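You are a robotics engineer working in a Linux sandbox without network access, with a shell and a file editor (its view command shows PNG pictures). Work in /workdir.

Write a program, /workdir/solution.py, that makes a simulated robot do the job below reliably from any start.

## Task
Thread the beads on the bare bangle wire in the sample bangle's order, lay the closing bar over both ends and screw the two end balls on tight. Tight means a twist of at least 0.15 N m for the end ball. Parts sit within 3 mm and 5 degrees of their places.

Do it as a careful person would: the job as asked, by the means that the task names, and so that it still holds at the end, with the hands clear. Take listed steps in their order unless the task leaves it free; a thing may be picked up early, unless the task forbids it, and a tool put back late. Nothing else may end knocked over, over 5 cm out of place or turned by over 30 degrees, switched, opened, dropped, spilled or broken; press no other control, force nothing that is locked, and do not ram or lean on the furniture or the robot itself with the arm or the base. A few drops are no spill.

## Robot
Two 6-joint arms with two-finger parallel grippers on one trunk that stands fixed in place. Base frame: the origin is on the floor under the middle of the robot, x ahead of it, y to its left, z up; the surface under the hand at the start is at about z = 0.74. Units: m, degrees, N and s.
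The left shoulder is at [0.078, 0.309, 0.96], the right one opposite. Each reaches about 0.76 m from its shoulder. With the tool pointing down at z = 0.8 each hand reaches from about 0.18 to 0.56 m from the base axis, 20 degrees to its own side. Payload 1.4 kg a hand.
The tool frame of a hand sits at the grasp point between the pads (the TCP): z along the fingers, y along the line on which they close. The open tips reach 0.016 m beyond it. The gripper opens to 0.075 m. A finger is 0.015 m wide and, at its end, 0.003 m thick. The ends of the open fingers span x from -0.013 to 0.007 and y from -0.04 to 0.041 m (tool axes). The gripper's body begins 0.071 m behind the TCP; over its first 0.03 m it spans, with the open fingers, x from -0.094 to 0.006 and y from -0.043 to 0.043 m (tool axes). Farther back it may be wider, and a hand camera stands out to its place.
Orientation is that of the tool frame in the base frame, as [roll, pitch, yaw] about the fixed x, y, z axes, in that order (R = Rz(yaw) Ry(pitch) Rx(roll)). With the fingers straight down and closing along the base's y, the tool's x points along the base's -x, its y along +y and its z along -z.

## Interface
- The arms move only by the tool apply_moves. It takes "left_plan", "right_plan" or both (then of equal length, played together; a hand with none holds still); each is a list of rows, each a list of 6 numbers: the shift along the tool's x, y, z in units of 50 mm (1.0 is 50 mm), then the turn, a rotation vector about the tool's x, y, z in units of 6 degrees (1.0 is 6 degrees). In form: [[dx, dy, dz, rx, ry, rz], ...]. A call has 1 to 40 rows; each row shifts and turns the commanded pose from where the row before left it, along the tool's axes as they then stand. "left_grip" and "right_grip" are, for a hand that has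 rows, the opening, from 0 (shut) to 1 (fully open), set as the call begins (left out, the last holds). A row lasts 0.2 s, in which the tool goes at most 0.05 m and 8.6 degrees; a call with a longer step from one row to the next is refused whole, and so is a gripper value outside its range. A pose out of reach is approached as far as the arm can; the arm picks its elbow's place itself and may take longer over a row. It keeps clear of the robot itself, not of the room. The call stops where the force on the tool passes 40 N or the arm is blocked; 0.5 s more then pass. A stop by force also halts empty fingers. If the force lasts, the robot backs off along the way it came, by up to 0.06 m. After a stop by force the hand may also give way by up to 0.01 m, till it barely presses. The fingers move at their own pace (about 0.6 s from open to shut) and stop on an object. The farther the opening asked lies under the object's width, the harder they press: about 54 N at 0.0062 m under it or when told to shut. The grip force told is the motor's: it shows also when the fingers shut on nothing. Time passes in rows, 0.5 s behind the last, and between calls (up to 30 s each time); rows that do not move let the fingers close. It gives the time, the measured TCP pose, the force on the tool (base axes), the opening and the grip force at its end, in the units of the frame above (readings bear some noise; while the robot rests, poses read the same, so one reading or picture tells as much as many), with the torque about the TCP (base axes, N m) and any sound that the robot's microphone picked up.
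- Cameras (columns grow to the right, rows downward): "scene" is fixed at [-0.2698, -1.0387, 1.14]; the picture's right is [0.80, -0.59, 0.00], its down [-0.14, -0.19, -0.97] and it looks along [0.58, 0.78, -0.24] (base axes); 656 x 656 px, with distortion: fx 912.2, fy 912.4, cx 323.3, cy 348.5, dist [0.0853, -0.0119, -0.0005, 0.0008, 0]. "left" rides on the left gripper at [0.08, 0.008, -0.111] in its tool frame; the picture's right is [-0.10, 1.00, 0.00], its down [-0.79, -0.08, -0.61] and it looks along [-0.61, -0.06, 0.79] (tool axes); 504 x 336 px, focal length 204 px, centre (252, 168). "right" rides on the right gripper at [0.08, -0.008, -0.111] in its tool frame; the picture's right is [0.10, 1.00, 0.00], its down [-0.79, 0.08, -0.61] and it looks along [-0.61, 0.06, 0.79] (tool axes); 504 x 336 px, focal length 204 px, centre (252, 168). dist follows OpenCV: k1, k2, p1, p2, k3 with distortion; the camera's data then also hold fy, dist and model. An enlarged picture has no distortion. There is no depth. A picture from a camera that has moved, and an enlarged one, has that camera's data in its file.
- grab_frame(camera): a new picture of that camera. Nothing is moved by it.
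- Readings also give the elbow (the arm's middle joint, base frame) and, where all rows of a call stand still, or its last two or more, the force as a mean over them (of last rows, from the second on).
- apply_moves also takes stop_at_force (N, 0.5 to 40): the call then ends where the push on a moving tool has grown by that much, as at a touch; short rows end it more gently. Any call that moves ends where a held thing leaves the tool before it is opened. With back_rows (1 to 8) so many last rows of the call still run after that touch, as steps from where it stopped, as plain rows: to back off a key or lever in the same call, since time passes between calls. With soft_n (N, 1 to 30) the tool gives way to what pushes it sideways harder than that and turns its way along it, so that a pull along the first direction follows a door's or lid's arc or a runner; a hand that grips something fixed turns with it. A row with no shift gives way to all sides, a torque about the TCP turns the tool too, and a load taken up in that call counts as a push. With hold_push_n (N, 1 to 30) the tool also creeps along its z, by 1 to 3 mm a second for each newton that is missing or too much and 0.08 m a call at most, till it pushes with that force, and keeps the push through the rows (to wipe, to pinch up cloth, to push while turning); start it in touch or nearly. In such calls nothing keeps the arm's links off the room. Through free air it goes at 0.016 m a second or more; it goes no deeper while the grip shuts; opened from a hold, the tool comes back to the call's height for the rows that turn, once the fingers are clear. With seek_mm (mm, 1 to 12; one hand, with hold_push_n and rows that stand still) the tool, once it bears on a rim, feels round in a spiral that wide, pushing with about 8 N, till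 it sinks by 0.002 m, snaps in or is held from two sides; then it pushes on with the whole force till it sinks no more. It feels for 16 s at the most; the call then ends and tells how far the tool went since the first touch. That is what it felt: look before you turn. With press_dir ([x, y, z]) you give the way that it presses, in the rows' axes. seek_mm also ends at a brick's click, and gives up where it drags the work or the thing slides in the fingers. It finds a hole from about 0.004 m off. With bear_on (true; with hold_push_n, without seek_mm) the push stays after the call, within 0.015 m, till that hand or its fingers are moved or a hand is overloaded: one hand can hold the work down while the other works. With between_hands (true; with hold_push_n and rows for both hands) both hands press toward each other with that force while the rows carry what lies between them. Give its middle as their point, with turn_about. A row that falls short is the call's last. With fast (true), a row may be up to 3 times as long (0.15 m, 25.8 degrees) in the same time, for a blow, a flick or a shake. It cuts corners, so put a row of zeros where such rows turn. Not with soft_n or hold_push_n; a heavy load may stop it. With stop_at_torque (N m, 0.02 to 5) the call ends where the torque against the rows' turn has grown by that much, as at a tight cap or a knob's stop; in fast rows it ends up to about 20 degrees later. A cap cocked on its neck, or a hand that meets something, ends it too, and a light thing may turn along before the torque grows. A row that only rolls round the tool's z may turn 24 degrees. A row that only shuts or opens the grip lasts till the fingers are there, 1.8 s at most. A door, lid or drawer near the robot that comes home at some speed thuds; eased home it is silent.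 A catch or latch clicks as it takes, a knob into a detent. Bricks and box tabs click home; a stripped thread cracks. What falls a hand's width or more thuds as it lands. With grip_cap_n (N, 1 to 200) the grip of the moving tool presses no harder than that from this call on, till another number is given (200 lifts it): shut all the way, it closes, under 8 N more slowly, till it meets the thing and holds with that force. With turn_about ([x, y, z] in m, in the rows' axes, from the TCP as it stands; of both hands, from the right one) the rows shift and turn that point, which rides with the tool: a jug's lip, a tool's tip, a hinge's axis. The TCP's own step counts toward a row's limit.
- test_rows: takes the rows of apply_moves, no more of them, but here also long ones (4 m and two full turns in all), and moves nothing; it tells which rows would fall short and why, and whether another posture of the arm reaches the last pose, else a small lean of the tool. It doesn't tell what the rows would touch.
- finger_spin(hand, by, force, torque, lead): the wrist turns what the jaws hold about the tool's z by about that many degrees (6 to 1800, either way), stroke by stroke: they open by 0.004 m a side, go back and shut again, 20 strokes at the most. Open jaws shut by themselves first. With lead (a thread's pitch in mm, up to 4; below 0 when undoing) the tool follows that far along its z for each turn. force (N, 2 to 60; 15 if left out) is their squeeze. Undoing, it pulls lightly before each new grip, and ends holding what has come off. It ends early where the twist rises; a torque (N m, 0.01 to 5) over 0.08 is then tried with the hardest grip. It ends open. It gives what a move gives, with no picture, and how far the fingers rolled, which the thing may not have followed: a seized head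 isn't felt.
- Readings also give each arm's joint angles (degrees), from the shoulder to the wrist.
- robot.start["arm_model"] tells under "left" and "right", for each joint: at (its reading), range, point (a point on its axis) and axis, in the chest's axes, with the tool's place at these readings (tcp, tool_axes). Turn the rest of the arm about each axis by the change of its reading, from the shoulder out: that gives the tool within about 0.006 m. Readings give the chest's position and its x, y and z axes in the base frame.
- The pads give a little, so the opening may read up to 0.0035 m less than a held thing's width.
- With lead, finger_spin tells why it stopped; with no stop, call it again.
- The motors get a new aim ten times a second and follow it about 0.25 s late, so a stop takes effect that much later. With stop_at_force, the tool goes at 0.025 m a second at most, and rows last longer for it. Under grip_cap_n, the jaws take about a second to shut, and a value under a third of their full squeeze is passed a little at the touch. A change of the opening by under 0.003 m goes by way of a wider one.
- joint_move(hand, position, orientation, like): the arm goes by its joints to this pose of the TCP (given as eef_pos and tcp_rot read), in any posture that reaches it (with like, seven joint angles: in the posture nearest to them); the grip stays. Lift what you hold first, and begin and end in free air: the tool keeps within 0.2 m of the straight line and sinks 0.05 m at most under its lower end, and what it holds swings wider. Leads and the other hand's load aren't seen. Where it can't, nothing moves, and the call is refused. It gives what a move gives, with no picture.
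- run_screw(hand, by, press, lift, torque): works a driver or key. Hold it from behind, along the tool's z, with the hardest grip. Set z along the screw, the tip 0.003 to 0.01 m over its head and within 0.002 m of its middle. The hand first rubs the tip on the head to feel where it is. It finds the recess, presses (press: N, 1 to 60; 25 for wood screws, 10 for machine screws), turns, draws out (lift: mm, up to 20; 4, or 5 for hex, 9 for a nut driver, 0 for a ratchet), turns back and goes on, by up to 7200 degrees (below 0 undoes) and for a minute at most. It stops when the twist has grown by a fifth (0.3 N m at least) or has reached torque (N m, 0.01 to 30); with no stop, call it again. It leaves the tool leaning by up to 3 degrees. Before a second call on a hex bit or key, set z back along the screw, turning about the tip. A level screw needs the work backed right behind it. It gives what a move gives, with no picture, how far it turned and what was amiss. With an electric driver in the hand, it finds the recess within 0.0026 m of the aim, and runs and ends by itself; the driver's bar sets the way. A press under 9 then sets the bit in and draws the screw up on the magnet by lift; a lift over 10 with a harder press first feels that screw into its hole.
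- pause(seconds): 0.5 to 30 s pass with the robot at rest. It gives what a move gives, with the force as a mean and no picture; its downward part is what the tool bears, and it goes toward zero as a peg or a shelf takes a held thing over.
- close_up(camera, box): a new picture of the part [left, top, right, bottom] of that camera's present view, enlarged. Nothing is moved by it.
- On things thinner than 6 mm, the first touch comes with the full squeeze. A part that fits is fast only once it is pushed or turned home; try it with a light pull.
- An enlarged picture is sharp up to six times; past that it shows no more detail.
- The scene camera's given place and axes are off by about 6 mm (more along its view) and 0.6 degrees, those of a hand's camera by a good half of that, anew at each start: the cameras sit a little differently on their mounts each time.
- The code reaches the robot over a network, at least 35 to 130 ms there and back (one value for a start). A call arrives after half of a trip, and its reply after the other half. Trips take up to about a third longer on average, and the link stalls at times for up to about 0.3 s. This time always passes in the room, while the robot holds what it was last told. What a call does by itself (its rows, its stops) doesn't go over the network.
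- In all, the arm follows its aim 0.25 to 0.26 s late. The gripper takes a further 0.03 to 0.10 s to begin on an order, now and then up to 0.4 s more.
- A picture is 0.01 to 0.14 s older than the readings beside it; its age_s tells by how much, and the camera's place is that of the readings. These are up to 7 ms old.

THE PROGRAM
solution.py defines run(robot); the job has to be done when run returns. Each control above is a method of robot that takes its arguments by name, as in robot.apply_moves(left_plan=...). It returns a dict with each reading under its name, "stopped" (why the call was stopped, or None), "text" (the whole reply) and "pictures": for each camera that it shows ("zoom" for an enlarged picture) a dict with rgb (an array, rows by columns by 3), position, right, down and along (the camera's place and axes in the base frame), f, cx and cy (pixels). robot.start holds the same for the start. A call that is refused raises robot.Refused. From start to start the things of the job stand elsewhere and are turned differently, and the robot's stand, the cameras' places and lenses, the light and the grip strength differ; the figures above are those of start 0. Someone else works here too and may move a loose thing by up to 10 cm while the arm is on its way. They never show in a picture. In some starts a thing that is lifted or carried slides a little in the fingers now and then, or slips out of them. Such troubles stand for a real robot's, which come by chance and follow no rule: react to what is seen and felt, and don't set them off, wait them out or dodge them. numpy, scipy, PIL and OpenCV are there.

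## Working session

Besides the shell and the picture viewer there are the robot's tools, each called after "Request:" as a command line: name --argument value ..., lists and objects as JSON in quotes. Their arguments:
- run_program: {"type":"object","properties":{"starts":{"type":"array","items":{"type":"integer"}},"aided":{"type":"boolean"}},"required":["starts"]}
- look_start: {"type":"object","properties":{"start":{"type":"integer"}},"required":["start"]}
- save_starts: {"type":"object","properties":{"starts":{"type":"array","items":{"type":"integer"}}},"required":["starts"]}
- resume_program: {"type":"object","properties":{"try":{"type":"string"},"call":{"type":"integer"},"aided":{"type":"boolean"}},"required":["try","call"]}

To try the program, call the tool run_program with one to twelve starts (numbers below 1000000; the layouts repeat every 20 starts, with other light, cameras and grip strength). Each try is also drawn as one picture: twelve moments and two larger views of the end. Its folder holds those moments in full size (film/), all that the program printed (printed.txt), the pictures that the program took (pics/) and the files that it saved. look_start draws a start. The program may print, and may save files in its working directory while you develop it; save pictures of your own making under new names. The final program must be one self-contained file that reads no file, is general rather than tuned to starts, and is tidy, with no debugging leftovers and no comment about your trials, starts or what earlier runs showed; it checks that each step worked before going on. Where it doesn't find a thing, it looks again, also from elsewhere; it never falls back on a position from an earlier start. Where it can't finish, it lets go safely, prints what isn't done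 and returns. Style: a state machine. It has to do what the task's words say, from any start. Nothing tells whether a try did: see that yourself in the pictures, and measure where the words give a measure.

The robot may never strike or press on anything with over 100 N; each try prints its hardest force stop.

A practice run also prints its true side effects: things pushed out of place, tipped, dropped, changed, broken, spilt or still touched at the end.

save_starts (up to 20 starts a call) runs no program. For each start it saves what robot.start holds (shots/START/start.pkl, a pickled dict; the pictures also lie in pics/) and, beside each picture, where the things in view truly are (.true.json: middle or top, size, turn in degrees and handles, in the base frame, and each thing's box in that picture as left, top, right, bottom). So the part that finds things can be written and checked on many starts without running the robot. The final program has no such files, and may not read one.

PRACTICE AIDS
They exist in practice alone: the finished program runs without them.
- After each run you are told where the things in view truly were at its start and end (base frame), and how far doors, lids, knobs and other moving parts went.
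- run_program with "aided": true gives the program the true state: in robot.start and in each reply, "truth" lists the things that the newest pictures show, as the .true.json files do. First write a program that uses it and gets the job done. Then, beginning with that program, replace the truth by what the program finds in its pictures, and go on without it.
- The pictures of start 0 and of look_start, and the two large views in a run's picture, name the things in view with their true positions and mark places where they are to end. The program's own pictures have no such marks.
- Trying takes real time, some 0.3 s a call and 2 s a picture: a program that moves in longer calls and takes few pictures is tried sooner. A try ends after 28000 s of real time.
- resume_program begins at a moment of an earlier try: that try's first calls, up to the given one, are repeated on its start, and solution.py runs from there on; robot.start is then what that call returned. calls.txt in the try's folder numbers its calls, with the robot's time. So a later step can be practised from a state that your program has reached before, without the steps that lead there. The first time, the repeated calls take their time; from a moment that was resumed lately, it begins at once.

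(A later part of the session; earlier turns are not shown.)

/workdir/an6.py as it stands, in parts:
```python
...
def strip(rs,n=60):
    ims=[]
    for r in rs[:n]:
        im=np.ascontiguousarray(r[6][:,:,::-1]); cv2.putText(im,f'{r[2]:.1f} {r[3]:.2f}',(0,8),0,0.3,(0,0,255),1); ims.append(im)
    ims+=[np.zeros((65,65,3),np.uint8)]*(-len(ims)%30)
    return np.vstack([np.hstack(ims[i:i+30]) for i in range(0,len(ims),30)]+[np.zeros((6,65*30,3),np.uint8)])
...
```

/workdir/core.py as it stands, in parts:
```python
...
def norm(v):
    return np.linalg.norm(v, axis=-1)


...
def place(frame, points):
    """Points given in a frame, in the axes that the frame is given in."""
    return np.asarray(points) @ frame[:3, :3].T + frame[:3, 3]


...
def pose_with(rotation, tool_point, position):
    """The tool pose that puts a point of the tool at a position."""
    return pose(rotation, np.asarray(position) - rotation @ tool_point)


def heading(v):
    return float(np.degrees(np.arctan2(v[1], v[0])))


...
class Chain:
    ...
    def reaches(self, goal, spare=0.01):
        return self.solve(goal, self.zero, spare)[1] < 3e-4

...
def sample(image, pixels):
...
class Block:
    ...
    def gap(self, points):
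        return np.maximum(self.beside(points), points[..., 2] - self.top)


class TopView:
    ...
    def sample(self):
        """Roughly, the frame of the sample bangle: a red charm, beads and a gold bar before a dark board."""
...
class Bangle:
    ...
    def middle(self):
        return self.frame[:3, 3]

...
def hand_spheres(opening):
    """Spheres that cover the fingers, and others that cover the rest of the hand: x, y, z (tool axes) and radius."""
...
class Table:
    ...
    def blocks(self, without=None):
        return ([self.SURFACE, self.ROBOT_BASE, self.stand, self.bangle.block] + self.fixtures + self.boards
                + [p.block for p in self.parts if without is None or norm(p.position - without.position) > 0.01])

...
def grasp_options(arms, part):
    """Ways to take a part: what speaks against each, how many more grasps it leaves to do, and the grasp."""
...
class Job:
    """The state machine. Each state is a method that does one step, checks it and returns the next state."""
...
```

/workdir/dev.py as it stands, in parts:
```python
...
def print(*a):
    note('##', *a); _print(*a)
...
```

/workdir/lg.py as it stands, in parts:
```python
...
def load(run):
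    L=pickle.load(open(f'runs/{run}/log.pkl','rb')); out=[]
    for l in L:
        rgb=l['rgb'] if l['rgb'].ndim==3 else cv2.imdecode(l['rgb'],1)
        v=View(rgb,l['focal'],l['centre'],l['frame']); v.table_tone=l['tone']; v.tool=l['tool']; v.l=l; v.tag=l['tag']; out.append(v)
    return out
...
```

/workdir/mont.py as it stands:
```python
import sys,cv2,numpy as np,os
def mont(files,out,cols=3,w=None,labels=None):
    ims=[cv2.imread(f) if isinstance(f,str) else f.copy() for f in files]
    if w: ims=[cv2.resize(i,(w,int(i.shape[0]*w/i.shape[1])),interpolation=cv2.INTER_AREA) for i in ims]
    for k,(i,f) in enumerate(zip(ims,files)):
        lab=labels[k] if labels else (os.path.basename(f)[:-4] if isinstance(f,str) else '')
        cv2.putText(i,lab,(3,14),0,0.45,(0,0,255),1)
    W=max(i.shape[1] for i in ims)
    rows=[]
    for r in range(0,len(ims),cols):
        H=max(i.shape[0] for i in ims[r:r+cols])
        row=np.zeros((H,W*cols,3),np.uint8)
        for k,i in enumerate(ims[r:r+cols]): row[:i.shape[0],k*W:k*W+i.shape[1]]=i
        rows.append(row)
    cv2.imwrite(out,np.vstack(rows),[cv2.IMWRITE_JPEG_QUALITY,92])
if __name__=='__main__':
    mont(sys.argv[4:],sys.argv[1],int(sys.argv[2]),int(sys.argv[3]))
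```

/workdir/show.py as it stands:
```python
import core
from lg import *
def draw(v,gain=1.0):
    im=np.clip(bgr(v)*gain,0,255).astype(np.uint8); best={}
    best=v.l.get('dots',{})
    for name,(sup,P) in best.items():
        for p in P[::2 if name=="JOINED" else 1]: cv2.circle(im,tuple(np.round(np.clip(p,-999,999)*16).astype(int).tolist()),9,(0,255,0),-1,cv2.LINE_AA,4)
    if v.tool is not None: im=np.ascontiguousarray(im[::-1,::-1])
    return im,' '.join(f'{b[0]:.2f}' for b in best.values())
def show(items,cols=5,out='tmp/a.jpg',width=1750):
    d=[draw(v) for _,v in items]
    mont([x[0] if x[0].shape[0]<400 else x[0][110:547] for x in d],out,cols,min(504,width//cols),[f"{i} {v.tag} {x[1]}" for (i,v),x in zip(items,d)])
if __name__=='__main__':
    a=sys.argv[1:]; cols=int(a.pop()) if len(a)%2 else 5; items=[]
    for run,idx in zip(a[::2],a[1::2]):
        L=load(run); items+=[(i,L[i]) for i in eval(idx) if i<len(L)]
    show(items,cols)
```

```bash
cd /workdir && head -150 runs/018_start0/trace.txt | cut -c1-170; tail -3 runs/018_start0/trace.txt
```

```text
[-1] >> survey call 0 snap 0 t=0 real=0 
[27] >> find_wire call 46 snap 1 t=36 real=67 0
[28] wire 0.89 [-1.11 -0.72  0.48] [ 0.02  0.01  0.13]
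[28] >> read_sample call 49 snap 2 t=64 real=83 0
[29] sample 0.344 [ 0.79 -0.07  0.89] -9.715 ['teal', 'teal', 'white', 'white', 'pink', 'pink', 'yellow', 'yellow', 'white', 'white', 'purple', 'purple']
[29] >> choose call 51 snap 3 t=68 real=87 0
[29] >> inspect call 51 snap 4 t=68 real=87 0
[30] inspect teal bead 0.792 [ 551.39 -343.23  756.00] [ 0.00  0.00  1.00]
[30] >> plan call 53 snap 5 t=73 real=91 0
[30] >> pick call 53 snap 6 t=73 real=91 0
[30] pick right [-22.24 140.00   0.00] [  3.10   0.00  12.10] 0.032
[31]   fit 0.842 [-5.13  2.33 -2.22] [ 27.33   1.11  32.67] [-0.03  0.14  0.00]
[32]   fit 0.853 [ 0.35  0.87 -0.11] [  9.23   0.95  22.02] [-0.47 -0.11 -0.00]
[33]   fit 0.84 [-0.75 -0.13  0.57] [ 3.44 -1.23 11.54] [-0.50 -0.14 -0.00]
[33] >> lift call 61 snap 7 t=83 real=97 0
[34] held 0.753 [ 2.57 -0.19 10.92] [-0.72 -0.03 -0.00] 0.015
[34] >> put_on call 64 snap 8 t=85 real=100 0
[35] wire 0.911 [-1.15 -3.82 -0.69] [ 0.38  0.66  0.42]
[35] held 0.778 [ 2.59 -0.21 10.94] [ 0.09  0.29  0.00] 0.015
[36] wire 0.926 [-0.39  1.06  0.36] [ 0.29  0.15  0.50]
[36] held 0.747 [ 2.57 -0.20 10.94] [ 0.03 -0.10  0.00] 0.015
[36]   sunk [ 0.77 -0.22 -1.26]
[36]   sunk [ 2.07  0.11 -0.48]
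[36]   sunk [-0.41 -0.15 -6.08]
[36]   deep [ -0.32  -0.91 -12.74]
[37] >> check call 90 snap 9 t=114 real=128 0
[38] wire 0.832 [ 0.29  2.10  1.15] [ 0.29 -0.32  0.01]
[38] check teal bead 0.634 0.224 [-2.29  1.28 -3.04] teal
[38] >> choose call 93 snap 10 t=118 real=131 1
[38] >> inspect call 93 snap 11 t=118 real=131 1
[39] inspect teal bead 0.832 [ 436.57 -423.32  746.21] [-0.00  0.00  1.00]
[39] >> plan call 95 snap 12 t=123 real=134 1
[39] >> pick call 95 snap 13 t=123 real=135 1
[39] pick right [-22.21 140.00   0.00] [  3.10   0.00  12.10] 0.032
[40]   fit 0.836 [-7.10  2.87  3.27] [25.93 -1.02 28.18] [-0.40  0.22  0.00]
[41]   fit 0.853 [-0.19  0.32  0.24] [  9.98   0.15  20.40] [-0.51  0.32 -0.00]
[42]   fit 0.87 [-0.22  1.13  0.18] [  3.29   1.01  11.67] [-0.55  0.07  0.00]
[42] >> lift call 102 snap 14 t=131 real=140 1
[43] held 0.735 [ 2.30 -0.18 11.14] [-0.46 -0.19 -0.00] 0.015
[43] >> put_on call 105 snap 15 t=134 real=143 1
[44] wire 0.929 [ 1.24  2.99  0.12] [ 0.21  0.47  0.33]
[44] held 0.679 [ 2.32 -0.24 11.16] [-0.27  0.43 -0.00] 0.015
[45] wire 0.952 [-0.72  0.73 -0.13] [ 0.02  0.30 -0.07]
[45] held 0.735 [ 2.31 -0.27 11.17] [ 0.14 -0.09  0.00] 0.015
[45]   sunk [ 1.54 -1.54 -0.27]
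[45]   sunk [-0.86 -0.42 -0.40]
[45]   sunk [-0.18 -0.86 -6.76]
[45]   deep [  0.82  -1.59 -11.36]
[46] >> check call 130 snap 16 t=162 real=166 1
[47] wire 0.849 [-0.03 -1.81  1.49] [ 0.46 -0.42  0.43]
[47] check teal bead 0.728 0.22 [-2.21 -1.71 -3.12] teal
[47] >> choose call 133 snap 17 t=165 real=168 2
[47] >> inspect call 133 snap 18 t=165 real=168 2
[48] inspect white bead 0.864 [399.69 -27.51 749.78] [ 0.00  0.00  1.00]
[48] >> plan call 135 snap 19 t=168 real=171 2
[48] >> pick call 135 snap 20 t=168 real=171 2
[48] pick right [  40.54  140.00    0.00] [  3.10   0.00  12.10] 0.032
[49]   fit 0.806 [-4.86 -4.48 -1.27] [28.22 -1.50 32.62] [ 0.02  0.48  0.00]
[50]   fit 0.866 [ 0.15  0.03  0.01] [ 9.49 -0.33 20.70] [ 0.13  0.36  0.00]
[51]   fit 0.895 [-1.33  0.98  0.04] [  2.56   1.54  11.29] [ 0.36  0.33 -0.00]
[51] >> lift call 142 snap 21 t=178 real=177 2
[52] held 0.741 [ 2.08 -0.21 11.14] [ 0.42 -0.25  0.00] 0.015
[52] >> put_on call 145 snap 22 t=181 real=179 2
[53] wire 0.895 [-0.80 -3.25 -0.79] [ 0.25  0.23  0.69]
[53] held 0.747 [ 2.12 -0.15 11.17] [-0.03  0.44  0.00] 0.015
[54] wire 0.913 [ 2.28 -2.44  1.20] [ 0.43  0.12  0.30]
[54] held 0.772 [ 2.10 -0.17 11.17] [-0.20  0.12 -0.00] 0.015
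[54]   sunk [-0.15  1.49 -1.47]
[54]   sunk [ 2.04  2.48 -1.71]
[54]   sunk [ 0.08  0.75 -2.00]
[54]   sunk [ 1.14  1.20 -1.92]
[54]   sunk [ 1.85  0.84 -1.62]
[54] ## put_on: the white bead does not go on the wire
[54] >> recover call 171 snap 23 t=212 real=211 2
[54] >> set_down call 171 snap 24 t=212 real=211 2
[54] set [ 4.20  3.93  2.89]
[54] >> choose call 179 snap 25 t=224 real=221 2
[54] >> inspect call 179 snap 26 t=224 real=221 2
[55] inspect white bead 0.83 [ 368.80   13.00  750.25] [-0.00  0.00  1.00]
[55] >> plan call 182 snap 27 t=234 real=227 2
[55] >> pick call 182 snap 28 t=234 real=227 2
[55] pick right [ 41.95 140.00  -0.00] [  3.10   0.00  12.10] 0.032
[56]   fit 0.789 [-4.34 -7.33 -1.60] [ 29.22   0.08  31.24] [ 0.17  0.49  0.00]
[57]   fit 0.841 [ 0.70 -1.04 -0.40] [10.49 -0.05 21.02] [ 0.27  0.45  0.00]
[58]   fit 0.901 [-0.28 -0.46  0.73] [ 3.22 -0.53 11.78] [ 0.79  0.25 -0.00]
[58] >> lift call 190 snap 29 t=249 real=238 2
[59] held 0.784 [ 3.52 -0.11 11.94] [ 0.63 -0.26  0.01] 0.015
[59] >> put_on call 193 snap 30 t=252 real=241 2
[60] wire 0.923 [-1.18  2.12 -1.50] [ 0.36  0.51  0.48]
[60] held 0.778 [ 3.56 -0.10 11.97] [ 0.18  0.53 -0.00] 0.015
[61] wire 0.957 [-0.54  0.55  0.43] [ 0.27  0.33  0.55]
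[61] held 0.809 [ 3.57 -0.10 11.98] [-0.45  0.02 -0.00] 0.015
[61]   sunk [ 0.33  0.67 -1.49]
[61]   sunk [ 2.87  0.95 -0.92]
[61]   sunk [ 1.43 -0.34 -2.34]
[61]   sunk [ 0.83  0.54 -0.72]
[61]   sunk [ 2.06  1.13 -1.63]
[61] ## put_on: the white bead does not go on the wire
[61] >> recover call 225 snap 31 t=289 real=299 2
[61] >> set_down call 225 snap 32 t=289 real=299 2
[61] set [ 2.18  3.45  2.54]
[61] >> choose call 232 snap 33 t=300 real=318 2
[61] >> inspect call 232 snap 34 t=300 real=318 2
[62] inspect white bead 0.938 [ 366.50   11.83  750.10] [ 0.00 -0.00  1.00]
[62] >> plan call 235 snap 35 t=310 real=332 2
[62] >> pick call 235 snap 36 t=310 real=332 2
[62] pick left [-39.51 140.00  -0.00] [  3.10   0.00  12.10] 0.032
[63]   fit 0.758 [-4.57  5.32  0.32] [ 26.33   1.95  29.71] [-0.20  0.81  0.00]
[64]   fit 0.75 [ 0.79 -0.86 -0.73] [10.70 -0.43 22.19] [-0.46  0.67 -0.00]
[65]   fit 0.728 [-0.82 -0.83  0.25] [ 2.54 -0.56 11.96] [-0.36  0.26  0.00]
[65] >> lift call 242 snap 37 t=319 real=345 2
[66] held 0.765 [  3.64   0.00  12.72] [-0.38 -0.08  0.00] 0.015
[66] >> put_on call 245 snap 38 t=321 real=352 2
[67] wire 0.857 [ 3.29  4.65  0.28] [-0.22  0.45  0.38]
[67] held 0.747 [ 3.71 -0.02 12.75] [-0.18  0.44  0.00] 0.015
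[68] wire 0.944 [ 0.52  0.67  0.26] [-0.60  0.94  0.40]
[68] held 0.815 [ 3.70 -0.03 12.74] [-0.13 -0.10 -0.00] 0.015
[68]   sunk [ 0.26 -0.67 -5.12]
[68]   deep [  0.18   0.21 -14.69]
[69] >> check call 256 snap 39 t=335 real=378 2
[70] wire 0.849 [-2.67  0.49  0.09] [-0.80  0.23 -0.56]
[70] check white bead 0.791 0.214 [-1.48  0.13 -2.17] white
[70] >> choose call 259 snap 40 t=338 real=382 3
[70] >> inspect call 259 snap 41 t=338 real=382 3
[72] inspect white bead 0 [ 569.41 -351.67  753.00] [ 0.00  0.00  1.00]
[73] ## inspect: the white bead is not where it was
[73] >> recover call 265 snap 42 t=350 real=398 3
[73] >> choose call 267 snap 43 t=355 real=402 3
[73] >> inspect call 267 snap 44 t=355 real=402 3
[74] inspect white bead 0.769 [ 703.04 -305.17  747.96] [-0.00  0.00  1.00]
[74] >> plan call 269 snap 45 t=357 real=406 3
[74] >> pick call 269 snap 46 t=357 real=406 3
[74] pick right [ -2.23 140.00   0.00] [  3.10   0.00  12.10] 0.032
[75]   fit 0.812 [-4.15 -1.66 -4.31] [25.89 -4.48 33.41] [ 0.03  0.68  0.00]
[76]   fit 0.847 [ 0.76 -0.94  0.52] [10.19 -0.06 21.55] [ 0.05  0.33 -0.00]
[77]   fit 0.753 [-0.52  0.18  0.84] [  2.82   0.60  11.64] [-0.19 -0.49 -0.00]
[77] >> lift call 280 snap 47 t=371 real=428 3
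[78] held 0.716 [ 3.48 -0.23 12.14] [-0.31  0.01  0.00] 0.015
[78] >> put_on call 283 snap 48 t=373 real=434 3
[79] wire 0.929 [-1.89 -2.81 -0.26] [ 0.15  0.37  0.33]
[79] held 0.772 [ 3.50 -0.21 12.17] [-0.16  0.25  0.00] 0.015
[80] wire 0.954 [ 0.58 -1.30  0.87] [ 0.25  0.69  0.17]
[80] held 0.778 [ 3.49 -0.26 12.17] [-0.06  0.08 -0.00] 0.015
[80]   sunk [ 0.15  0.09 -1.53]
[80]   sunk [-1.21 -0.49 -1.23]
[80]   sunk [-1.22  0.23 -4.84]
[80]   deep [ -0.58  -1.53 -12.50]
[81] >> check call 308 snap 49 t=401 real=493 3
[82] wire 0.878 [-1.29  0.06  0.83] [ 0.23  0.06  0.05]
[82] check white bead 0.799 0.217 [-1.17  0.15 -1.78] white
[211] ## drag: the closing bar is out of reach
[211] >> give_up call 772 snap 180 t=1010 real=1500 12
[211] ## Not done
```

```bash
cd /workdir && cat > sunk.py <<'E'
import sys,re,glob
for f in sorted(glob.glob(f'runs/{sys.argv[1]}*/trace.txt')):
    print(f); cur=''
    for l in open(f):
        w=l.split()
        if len(w)<3: continue
        if w[1]=='inspect': cur=w[2]
        if w[1]=='pick': arm=w[2][0]
        if '>> put_on' in l: print(f'\n  {w[0]} {cur} {arm} n{w[-1]}',end=' ')
        if w[1]in('sunk','deep'): print(w[1][0]+re.sub(r'\s+',' ',l[l.rindex('['):].strip()),end=' ')
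        if w[1]=='check': print('| chk',w[4],w[-1],end=' ')
    print()
E
python3 sunk.py 018; python3 show.py 018_start0 "[28,29,35,36,37,38,53,54,61,69]" 5
```

```text
runs/018_start0/trace.txt

  [34] teal r n0 s[ 0.77 -0.22 -1.26] s[ 2.07 0.11 -0.48] s[-0.41 -0.15 -6.08] d[ -0.32 -0.91 -12.74] | chk 0.634 teal 
  [43] teal r n1 s[ 1.54 -1.54 -0.27] s[-0.86 -0.42 -0.40] s[-0.18 -0.86 -6.76] d[ 0.82 -1.59 -11.36] | chk 0.728 teal 
  [52] white r n2 s[-0.15 1.49 -1.47] s[ 2.04 2.48 -1.71] s[ 0.08 0.75 -2.00] s[ 1.14 1.20 -1.92] s[ 1.85 0.84 -1.62] 
  [59] white r n2 s[ 0.33 0.67 -1.49] s[ 2.87 0.95 -0.92] s[ 1.43 -0.34 -2.34] s[ 0.83 0.54 -0.72] s[ 2.06 1.13 -1.63] 
  [66] white l n2 s[ 0.26 -0.67 -5.12] d[ 0.18 0.21 -14.69] | chk 0.791 white 
  [78] white r n3 s[ 0.15 0.09 -1.53] s[-1.21 -0.49 -1.23] s[-1.22 0.23 -4.84] d[ -0.58 -1.53 -12.50] | chk 0.799 white 
  [87] pink l n4 s[ 0.77 0.74 -1.71] s[-0.62 -1.26 -1.86] s[-0.24 0.33 -7.17] d[ -0.40 -0.30 -11.27] | chk 0.842 pink 
  [96] pink l n5 s[-0.71 0.22 -6.11] d[ -0.21 0.23 -12.59] | chk 0.8 pink 
  [105] yellow r n6 s[ 1.30 0.25 -3.91] d[ 0.83 0.40 -11.18] | chk 0.127 None | chk 0.151 None 
  [115] yellow r n6 s[-0.66 -0.69 -5.66] d[ -0.55 -0.38 -11.86] | chk 0.745 yellow 
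  [153] yellow l n7 s[-0.58 -0.42 -1.63] s[ 2.18 -0.92 0.25] s[ 0.44 0.30 -6.05] d[ 0.12 -0.00 -12.16] | chk 0.848 yellow 
  [162] white r n8 s[-0.89 0.26 -3.60] d[ -0.95 -0.82 -12.55] | chk 0.788 white 
  [171] white r n9 s[ 1.00 0.05 -0.70] s[ 1.48 -0.03 -0.45] s[ 0.89 -0.32 -1.52] s[-0.52 0.65 -0.49] s[ 0.87 0.39 -0.11] 
  [178] white l n9 s[-0.27 0.34 -4.51] d[ -0.83 0.33 -13.60] | chk 0.793 white 
  [187] purple l n10 s[-0.95 0.59 -7.32] d[ -0.85 -0.15 -12.29] | chk 0.744 purple 
  [196] purple l n11 s[ 0.02 0.95 -4.91] d[ -0.69 0.85 -11.68] | chk 0.707 purple 
runs/018_start4/trace.txt

  [34] teal l n0 s[-0.45 1.40 -4.59] d[ -0.16 0.62 -12.86] | chk 0.617 teal 
  [43] teal r n1 s[ 1.00 -0.34 -0.31] s[ 1.44 -0.23 -0.63] s[-0.54 0.40 -8.50] d[ 1.07 0.31 -9.80] | chk 0.265 teal | chk 0.636 teal 
runs/018_start5/trace.txt

  [34] teal l n0 s[-0.10 0.03 -1.65] s[ 0.94 0.79 -0.43] s[-0.12 0.15 -3.84] d[ -0.90 0.34 -11.38] | chk 0.636 teal 
  [43] teal r n1 s[-0.23 -0.24 -4.18] d[ 0.37 -0.98 -11.40] | chk 0.636 teal 
  [57] white l n2 s[-0.03 -0.25 -1.81] s[ 2.67 1.29 -0.75] s[ 0.26 0.38 -6.35] d[-0.18 -0.63 -9.61] | chk 0.799 white 
  [66] white r n3 s[-0.38 0.27 -7.20] d[ -0.18 0.09 -14.20] | chk 0.805 white 
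  [75] pink l n4 s[-1.26 0.03 -6.57] d[ -0.11 0.95 -11.40] | chk 0.77 pink 
  [84] pink r n5 s[-0.60 0.28 -4.46] d[ -1.10 -1.06 -11.91] | chk 0.806 pink 
  [97] yellow r n6 s[ 1.20 -0.20 -4.74] d[ -0.26 1.33 -10.53] | chk 0.764 yellow 
runs/018_start9/trace.txt

  [34] teal l n0 s[ 0.59 0.38 -2.32] s[ 1.30 0.29 -1.25] s[ 0.58 -0.82 -2.92] s[ 0.50 0.19 -1.38] s[ 0.70 -0.82 -2.65] 
  [41] teal l n0 s[-0.02 -1.07 -1.19] s[-0.91 -0.26 -1.19] s[-0.53 0.08 -7.81] d[ 0.21 0.10 -12.13] | chk 0.663 teal 
  [50] teal r n1 s[ 1.04 0.16 -1.61] s[-0.63 -0.74 -1.70] s[ 0.11 0.67 -3.77] d[ 0.72 -0.70 -13.16] | chk 0.632 teal 
  [59] white r n2 s[ 0.47 0.22 -1.95] s[ 1.81 1.85 -1.26] s[ 0.84 -1.05 -5.82] d[ -0.06 0.29 -12.22] | chk 0.742 white 
  [68] white r n3 s[ 0.20 -0.78 -3.47] d[ -0.34 -0.08 -11.49] | chk 0.791 white 
  [77] pink r n4 s[ 1.00 -0.15 -1.29] s[ 1.25 0.28 -0.70] s[-0.06 1.89 -3.58] d[ 0.76 -0.54 -12.35] | chk 0.812 pink 
  [86] pink r n5 s[ 0.00 -1.03 -6.65] d[ -0.84 0.03 -12.63] | chk 0.824 pink 
```

View /workdir/tmp/a.jpg

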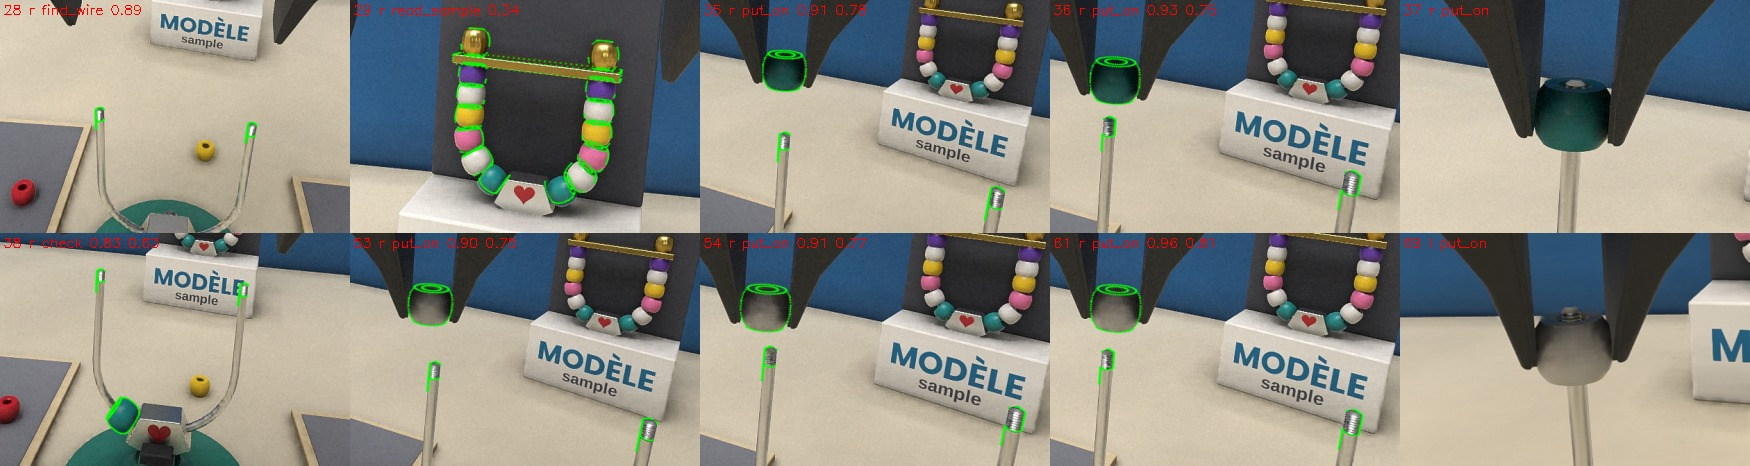

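```bash
cd /workdir && cat >> lg.py <<'E'
def snapshot(run,k):
    import core
    d=pickle.loads(pickle.load(open(f'runs/{run}/snaps.pkl','rb'))[k][2]); s=int(run.split('start')[1].split('_')[0])%20
    class R: start=pickle.load(open(f'shots/{s}/start.pkl','rb')); Refused=KeyError
    job=Job(R); seen={}
    for a,v in zip(job.arms,d['arms']): vars(a).update(v)
    def un(x):
        if isinstance(x,list): return [un(v) for v in x]
        if isinstance(x,tuple) and len(x) and isinstance(x[0],str) and x[0].startswith('@'):
            if x[0]=='@arm': return [a for a in job.arms if a.side==x[1]][0]
            if x[0]=='@ref': return seen[x[1]]
            o=seen[x[2]]=object.__new__(getattr(core,x[1]))
            for k,v in x[3].items(): setattr(o,k,un(v))
            return o
        return x
    for k,v in d['job'].items(): setattr(job,k,un(v))
    return job
E
cat > an34.py <<'E'
from lg import *
for run in ('018_start9','018_start5','018_start0','018_start4'):
    J=snapshot(run,-2); T=J.table; p=J.part
    print(run,p,p.position*1e3,p.frame[:3,2],heading(p.frame[:3,0]),[(q.kind,q.position*1e3) for q in T.parts if q is not p and norm(q.position-p.position)<.07],T.sample.middle*1e3,T.sample.yaw)
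    O=sorted(grasp_options(J.arms,p),key=lambda o:o[0]); n=0
    for c,m,g in O:
        if m!=1: continue
        goal=pose_with(g.rotation,g.point,p.position)
        if not g.arm.reaches(goal,.005): continue
        f,r=hand_spheres(.024); out=[]
        for b in T.blocks(p)[1:]:
            gr=b.gap(place(goal,r[:,:3]))-r[:,3]; gf=b.gap(place(goal,f[:,:3])).min()
            if gr.min()<.015 or gf<.004: out.append((b.middle[:2].round(2).tolist(),round(b.top,2),r[gr.argmin()].round(2).tolist(),round(gr.min()*1e3),round(gf*1e3)))
        print('  ',g.arm.side,Rotation.from_matrix(g.rotation).as_euler('ZYZ',degrees=True)[:2],out); n+=1
        if n>7: break
E
python3 an34.py 2>&1 | sed 's/np.float64//g' | cut -c1-260
```

```text
018_start9 yellow bead [ 598.48 -100.25  746.93] [ 0.00  0.00  1.00] 13.733379315698132 [] [ 680.00 -128.00  890.00] -29.999999999999996
   right [  23.73  140.00] [([0.49, -0.05], (0.88), [-0.04, 0.0, -0.18, 0.05], -3, 47), ([0.68, -0.13], 0.93, [-0.09, -0.04, -0.07, 0.0], 12, 37), ([0.44, -0.16], (0.76), [0.09, -0.01, -0.12, 0.02], 14, 110)]
   right [  23.73  145.00] [([0.49, -0.05], (0.88), [-0.04, 0.0, -0.18, 0.05], 4, 50), ([0.68, -0.13], 0.93, [-0.09, -0.04, -0.07, 0.0], 5, 32)]
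   right [  13.73  140.00] [([0.49, -0.05], (0.88), [-0.04, 0.0, -0.14, 0.05], -6, 43), ([0.68, -0.13], 0.93, [-0.09, -0.04, -0.07, 0.0], 14, 37), ([0.44, -0.16], (0.76), [0.09, -0.01, -0.12, 0.02], 14, 109)]
   right [  13.73  145.00] [([0.49, -0.05], (0.88), [-0.04, 0.0, -0.14, 0.05], 3, 47), ([0.68, -0.13], 0.93, [-0.09, -0.04, -0.07, 0.0], 6, 30)]
   right [  33.73  140.00] [([0.49, -0.05], (0.88), [-0.04, 0.0, -0.18, 0.05], 12, 52), ([0.68, -0.13], 0.93, [-0.09, -0.04, -0.07, 0.0], 11, 38), ([0.44, -0.16], (0.76), [0.09, 0.01, -0.12, 0.02], 14, 108)]
   right [  33.73  145.00] [([0.49, -0.05], (0.88), [-0.04, 0.0, -0.18, 0.05], 12, 54), ([0.68, -0.13], 0.93, [-0.09, -0.04, -0.07, 0.0], 6, 34)]
   right [   3.73  140.00] [([0.49, -0.05], (0.88), [-0.04, 0.0, -0.14, 0.05], -13, 43), ([0.44, -0.16], (0.76), [0.09, -0.01, -0.12, 0.02], 14, 108)]
   right [  23.73  135.00] [([0.49, -0.05], (0.88), [-0.04, 0.0, -0.14, 0.05], -1, 44), ([0.49, -0.24], 0.75, [0.09, -0.01, -0.12, 0.02], 13, 12), ([0.44, -0.16], (0.76), [0.09, -0.01, -0.12, 0.02], 1, 106)]
018_start5 yellow bead [687.33 -91.18 747.46] [ 0.00  0.00  1.00] 8.840282035608759 [('white', array([663.10, -43.32, 746.00])), ('white', array([646.98, -48.12, 746.00]))] [ 704.00 -242.00  890.00] -19.999999999999996
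   right [  18.84  130.00] [([0.5, -0.05], (0.88), [-0.04, 0.0, -0.22, 0.05], 11, 119), ([0.51, -0.25], 0.75, [0.09, -0.01, -0.12, 0.02], 0, 45)]
   right [   8.84  130.00] [([0.49, -0.05], 0.75, [0.09, 0.01, -0.12, 0.02], -4, 89), ([0.5, -0.05], (0.88), [-0.04, 0.0, -0.22, 0.05], 5, 119), ([0.51, -0.25], 0.75, [0.09, -0.01, -0.12, 0.02], 0, 44)]
   right [  28.84  130.00] [([0.51, -0.25], 0.75, [0.09, -0.01, -0.12, 0.02], 0, 45)]
   right [ -1.16 130.00] [([0.49, -0.05], 0.75, [0.09, -0.01, -0.12, 0.02], -5, 89), ([0.5, -0.05], (0.88), [0.09, 0.01, -0.12, 0.02], 3, 121)]
018_start0 closing bar [ 602.16  393.35  756.67] [ 0.00 -0.00  1.00] -55.696884294378606 [] [790.70 -62.10 890.00] 0.0
   left [-55.70 140.00] [([0.47, 0.52], 0.85, [0.09, -0.01, -0.12, 0.02], -25, 85)]
   left [-55.70 145.00] [([0.47, 0.52], 0.85, [0.09, -0.01, -0.12, 0.02], -22, 90)]
   left [-55.70 135.00] [([0.47, 0.52], 0.85, [0.09, -0.01, -0.12, 0.02], -27, 81)]
   left [-55.70 150.00] [([0.47, 0.52], 0.85, [0.09, -0.01, -0.12, 0.02], -17, 95)]
   left [-55.70 130.00] [([0.47, 0.52], 0.85, [0.09, -0.01, -0.12, 0.02], -29, 77)]
   left [-55.70 160.00] [([0.47, 0.52], 0.85, [-0.04, 0.0, -0.14, 0.05], -2, 41)]
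   left [-55.70 145.00] [([0.47, 0.52], 0.85, [-0.04, 0.0, -0.14, 0.05], -28, 35)]
018_start4 white bead [ 734.21  141.64  746.50] [-0.00  0.00  1.00] -21.96345275358636 [] [ 699.00   59.00  890.00] -50.00000000000001
```

```bash
cd /workdir && grep -E "^\[(10[4-9]|11[01]|119|12[0-9]|14[78])\]" runs/018_start0/trace.txt | cut -c1-150; grep -E "^\[(10[1-7]|13[3-9])\]" runs/018_start5/trace.txt | cut -c1-150 | head -24;  python3 show.py 018_start0 "[106,107,108,109,110]" 018_start5 "[103,105,48,49,52]" 5
```

```text
[104]   fit 0.833 [-1.37  0.79 -1.23] [  3.91   0.64  12.35] [ 0.30  0.40  0.00]
[104] >> lift call 385 snap 68 t=506 real=678 6
[105] held 0.802 [ 2.82 -0.11 11.71] [ 0.45 -0.16  0.00] 0.015
[105] >> put_on call 388 snap 69 t=508 real=685 6
[106] wire 0.643 [ 6.63 -7.34 -4.67] [ 0.13  0.04  2.11]
[106] held 0.728 [ 2.84 -0.10 11.73] [ 0.04  0.47 -0.00] 0.015
[107] wire 0.612 [ 0.58  0.14 -0.08] [ 0.49  0.30  0.89]
[107] held 0.759 [ 2.84 -0.12 11.73] [-0.12 -0.03  0.00] 0.015
[107]   sunk [ 1.30  0.25 -3.91]
[107]   deep [  0.83   0.40 -11.18]
[108] >> check call 403 snap 70 t=524 real=719 6
[109] wire 0.86 [-7.29  0.17  4.86] [ 0.36  0.26  0.29]
[109] check yellow bead 0.127 0.211 [-0.50  1.29 -0.35] None
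[110] wire 0.923 [-6.95  4.42  4.18] [-0.66  0.03  0.34]
[110] check yellow bead 0.151 0.205 [-1.49  3.02 -1.79] None
[110] ## check: the yellow bead is not on the bangle
[110] >> recover call 408 snap 71 t=539 real=743 6
[110] >> choose call 410 snap 72 t=544 real=750 6
[110] >> inspect call 410 snap 73 t=544 real=750 6
[111] inspect yellow bead 0.777 [597.63 -69.94 747.75] [ 0.00  0.00  1.00]
[111] >> plan call 413 snap 74 t=556 real=766 6
[111] >> pick call 413 snap 75 t=556 real=766 6
[111] pick right [  30.71  155.00    0.00] [  2.86   0.00  11.86] 0.032
[119] wire 0.88 [-0.14 -0.12  0.02] [ 0.60 -0.04  0.98]
[119] check yellow bead 0.745 0.218 [-0.38 -0.25 -0.78] yellow
[119] >> choose call 445 snap 79 t=591 real=834 7
[119] ## choose: no yellow bead is in sight
[119] >> recover call 445 snap 80 t=591 real=834 7
[119] >> survey call 447 snap 81 t=596 real=841 7
[147] >> find_wire call 493 snap 82 t=632 real=909 7
[148] wire 0.879 [ 1.03  2.01  0.67] [ 0.03  0.01  0.05]
[148] >> choose call 495 snap 83 t=646 real=925 7
[148] >> inspect call 495 snap 84 t=646 real=925 7
[101] wire 0.918 [-0.65  2.63 -0.29] [ 0.18  0.34 -0.88]
[101] check yellow bead 0.764 0.214 [-0.44  0.44 -0.58] yellow
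[101] >> choose call 339 snap 66 t=454 real=557 7
[101] ## choose: no yellow bead is in sight
[101] >> recover call 339 snap 67 t=454 real=557 7
[101] >> survey call 341 snap 68 t=459 real=563 7
[133] inspect yellow bead 0.621 [689.59 -90.84 745.84] [ 0.00  0.00  1.00]
[133] >> plan call 399 snap 82 t=531 real=682 7
[133] >> drag call 399 snap 83 t=531 real=682 7
[133] ## drag: the yellow bead is out of reach
[133] >> recover call 399 snap 84 t=531 real=682 7
[133] >> choose call 401 snap 85 t=537 real=689 7
[133] >> inspect call 401 snap 86 t=537 real=689 7
[134] inspect yellow bead 0.58 [689.64 -90.61 746.14] [ 0.00  0.00  1.00]
[134] >> plan call 403 snap 87 t=539 real=692 7
[134] >> drag call 403 snap 88 t=539 real=693 7
[134] ## drag: the yellow bead is out of reach
[134] >> recover call 403 snap 89 t=539 real=693 7
[134] >> choose call 405 snap 90 t=545 real=699 7
[134] >> inspect call 405 snap 91 t=545 real=699 7
[135] inspect yellow bead 0.615 [689.41 -91.93 746.35] [-0.00 -0.00  1.00]
[135] >> plan call 407 snap 92 t=547 real=702 7
[135] >> drag call 407 snap 93 t=547 real=703 7
[135] ## drag: the yellow bead is out of reach
```

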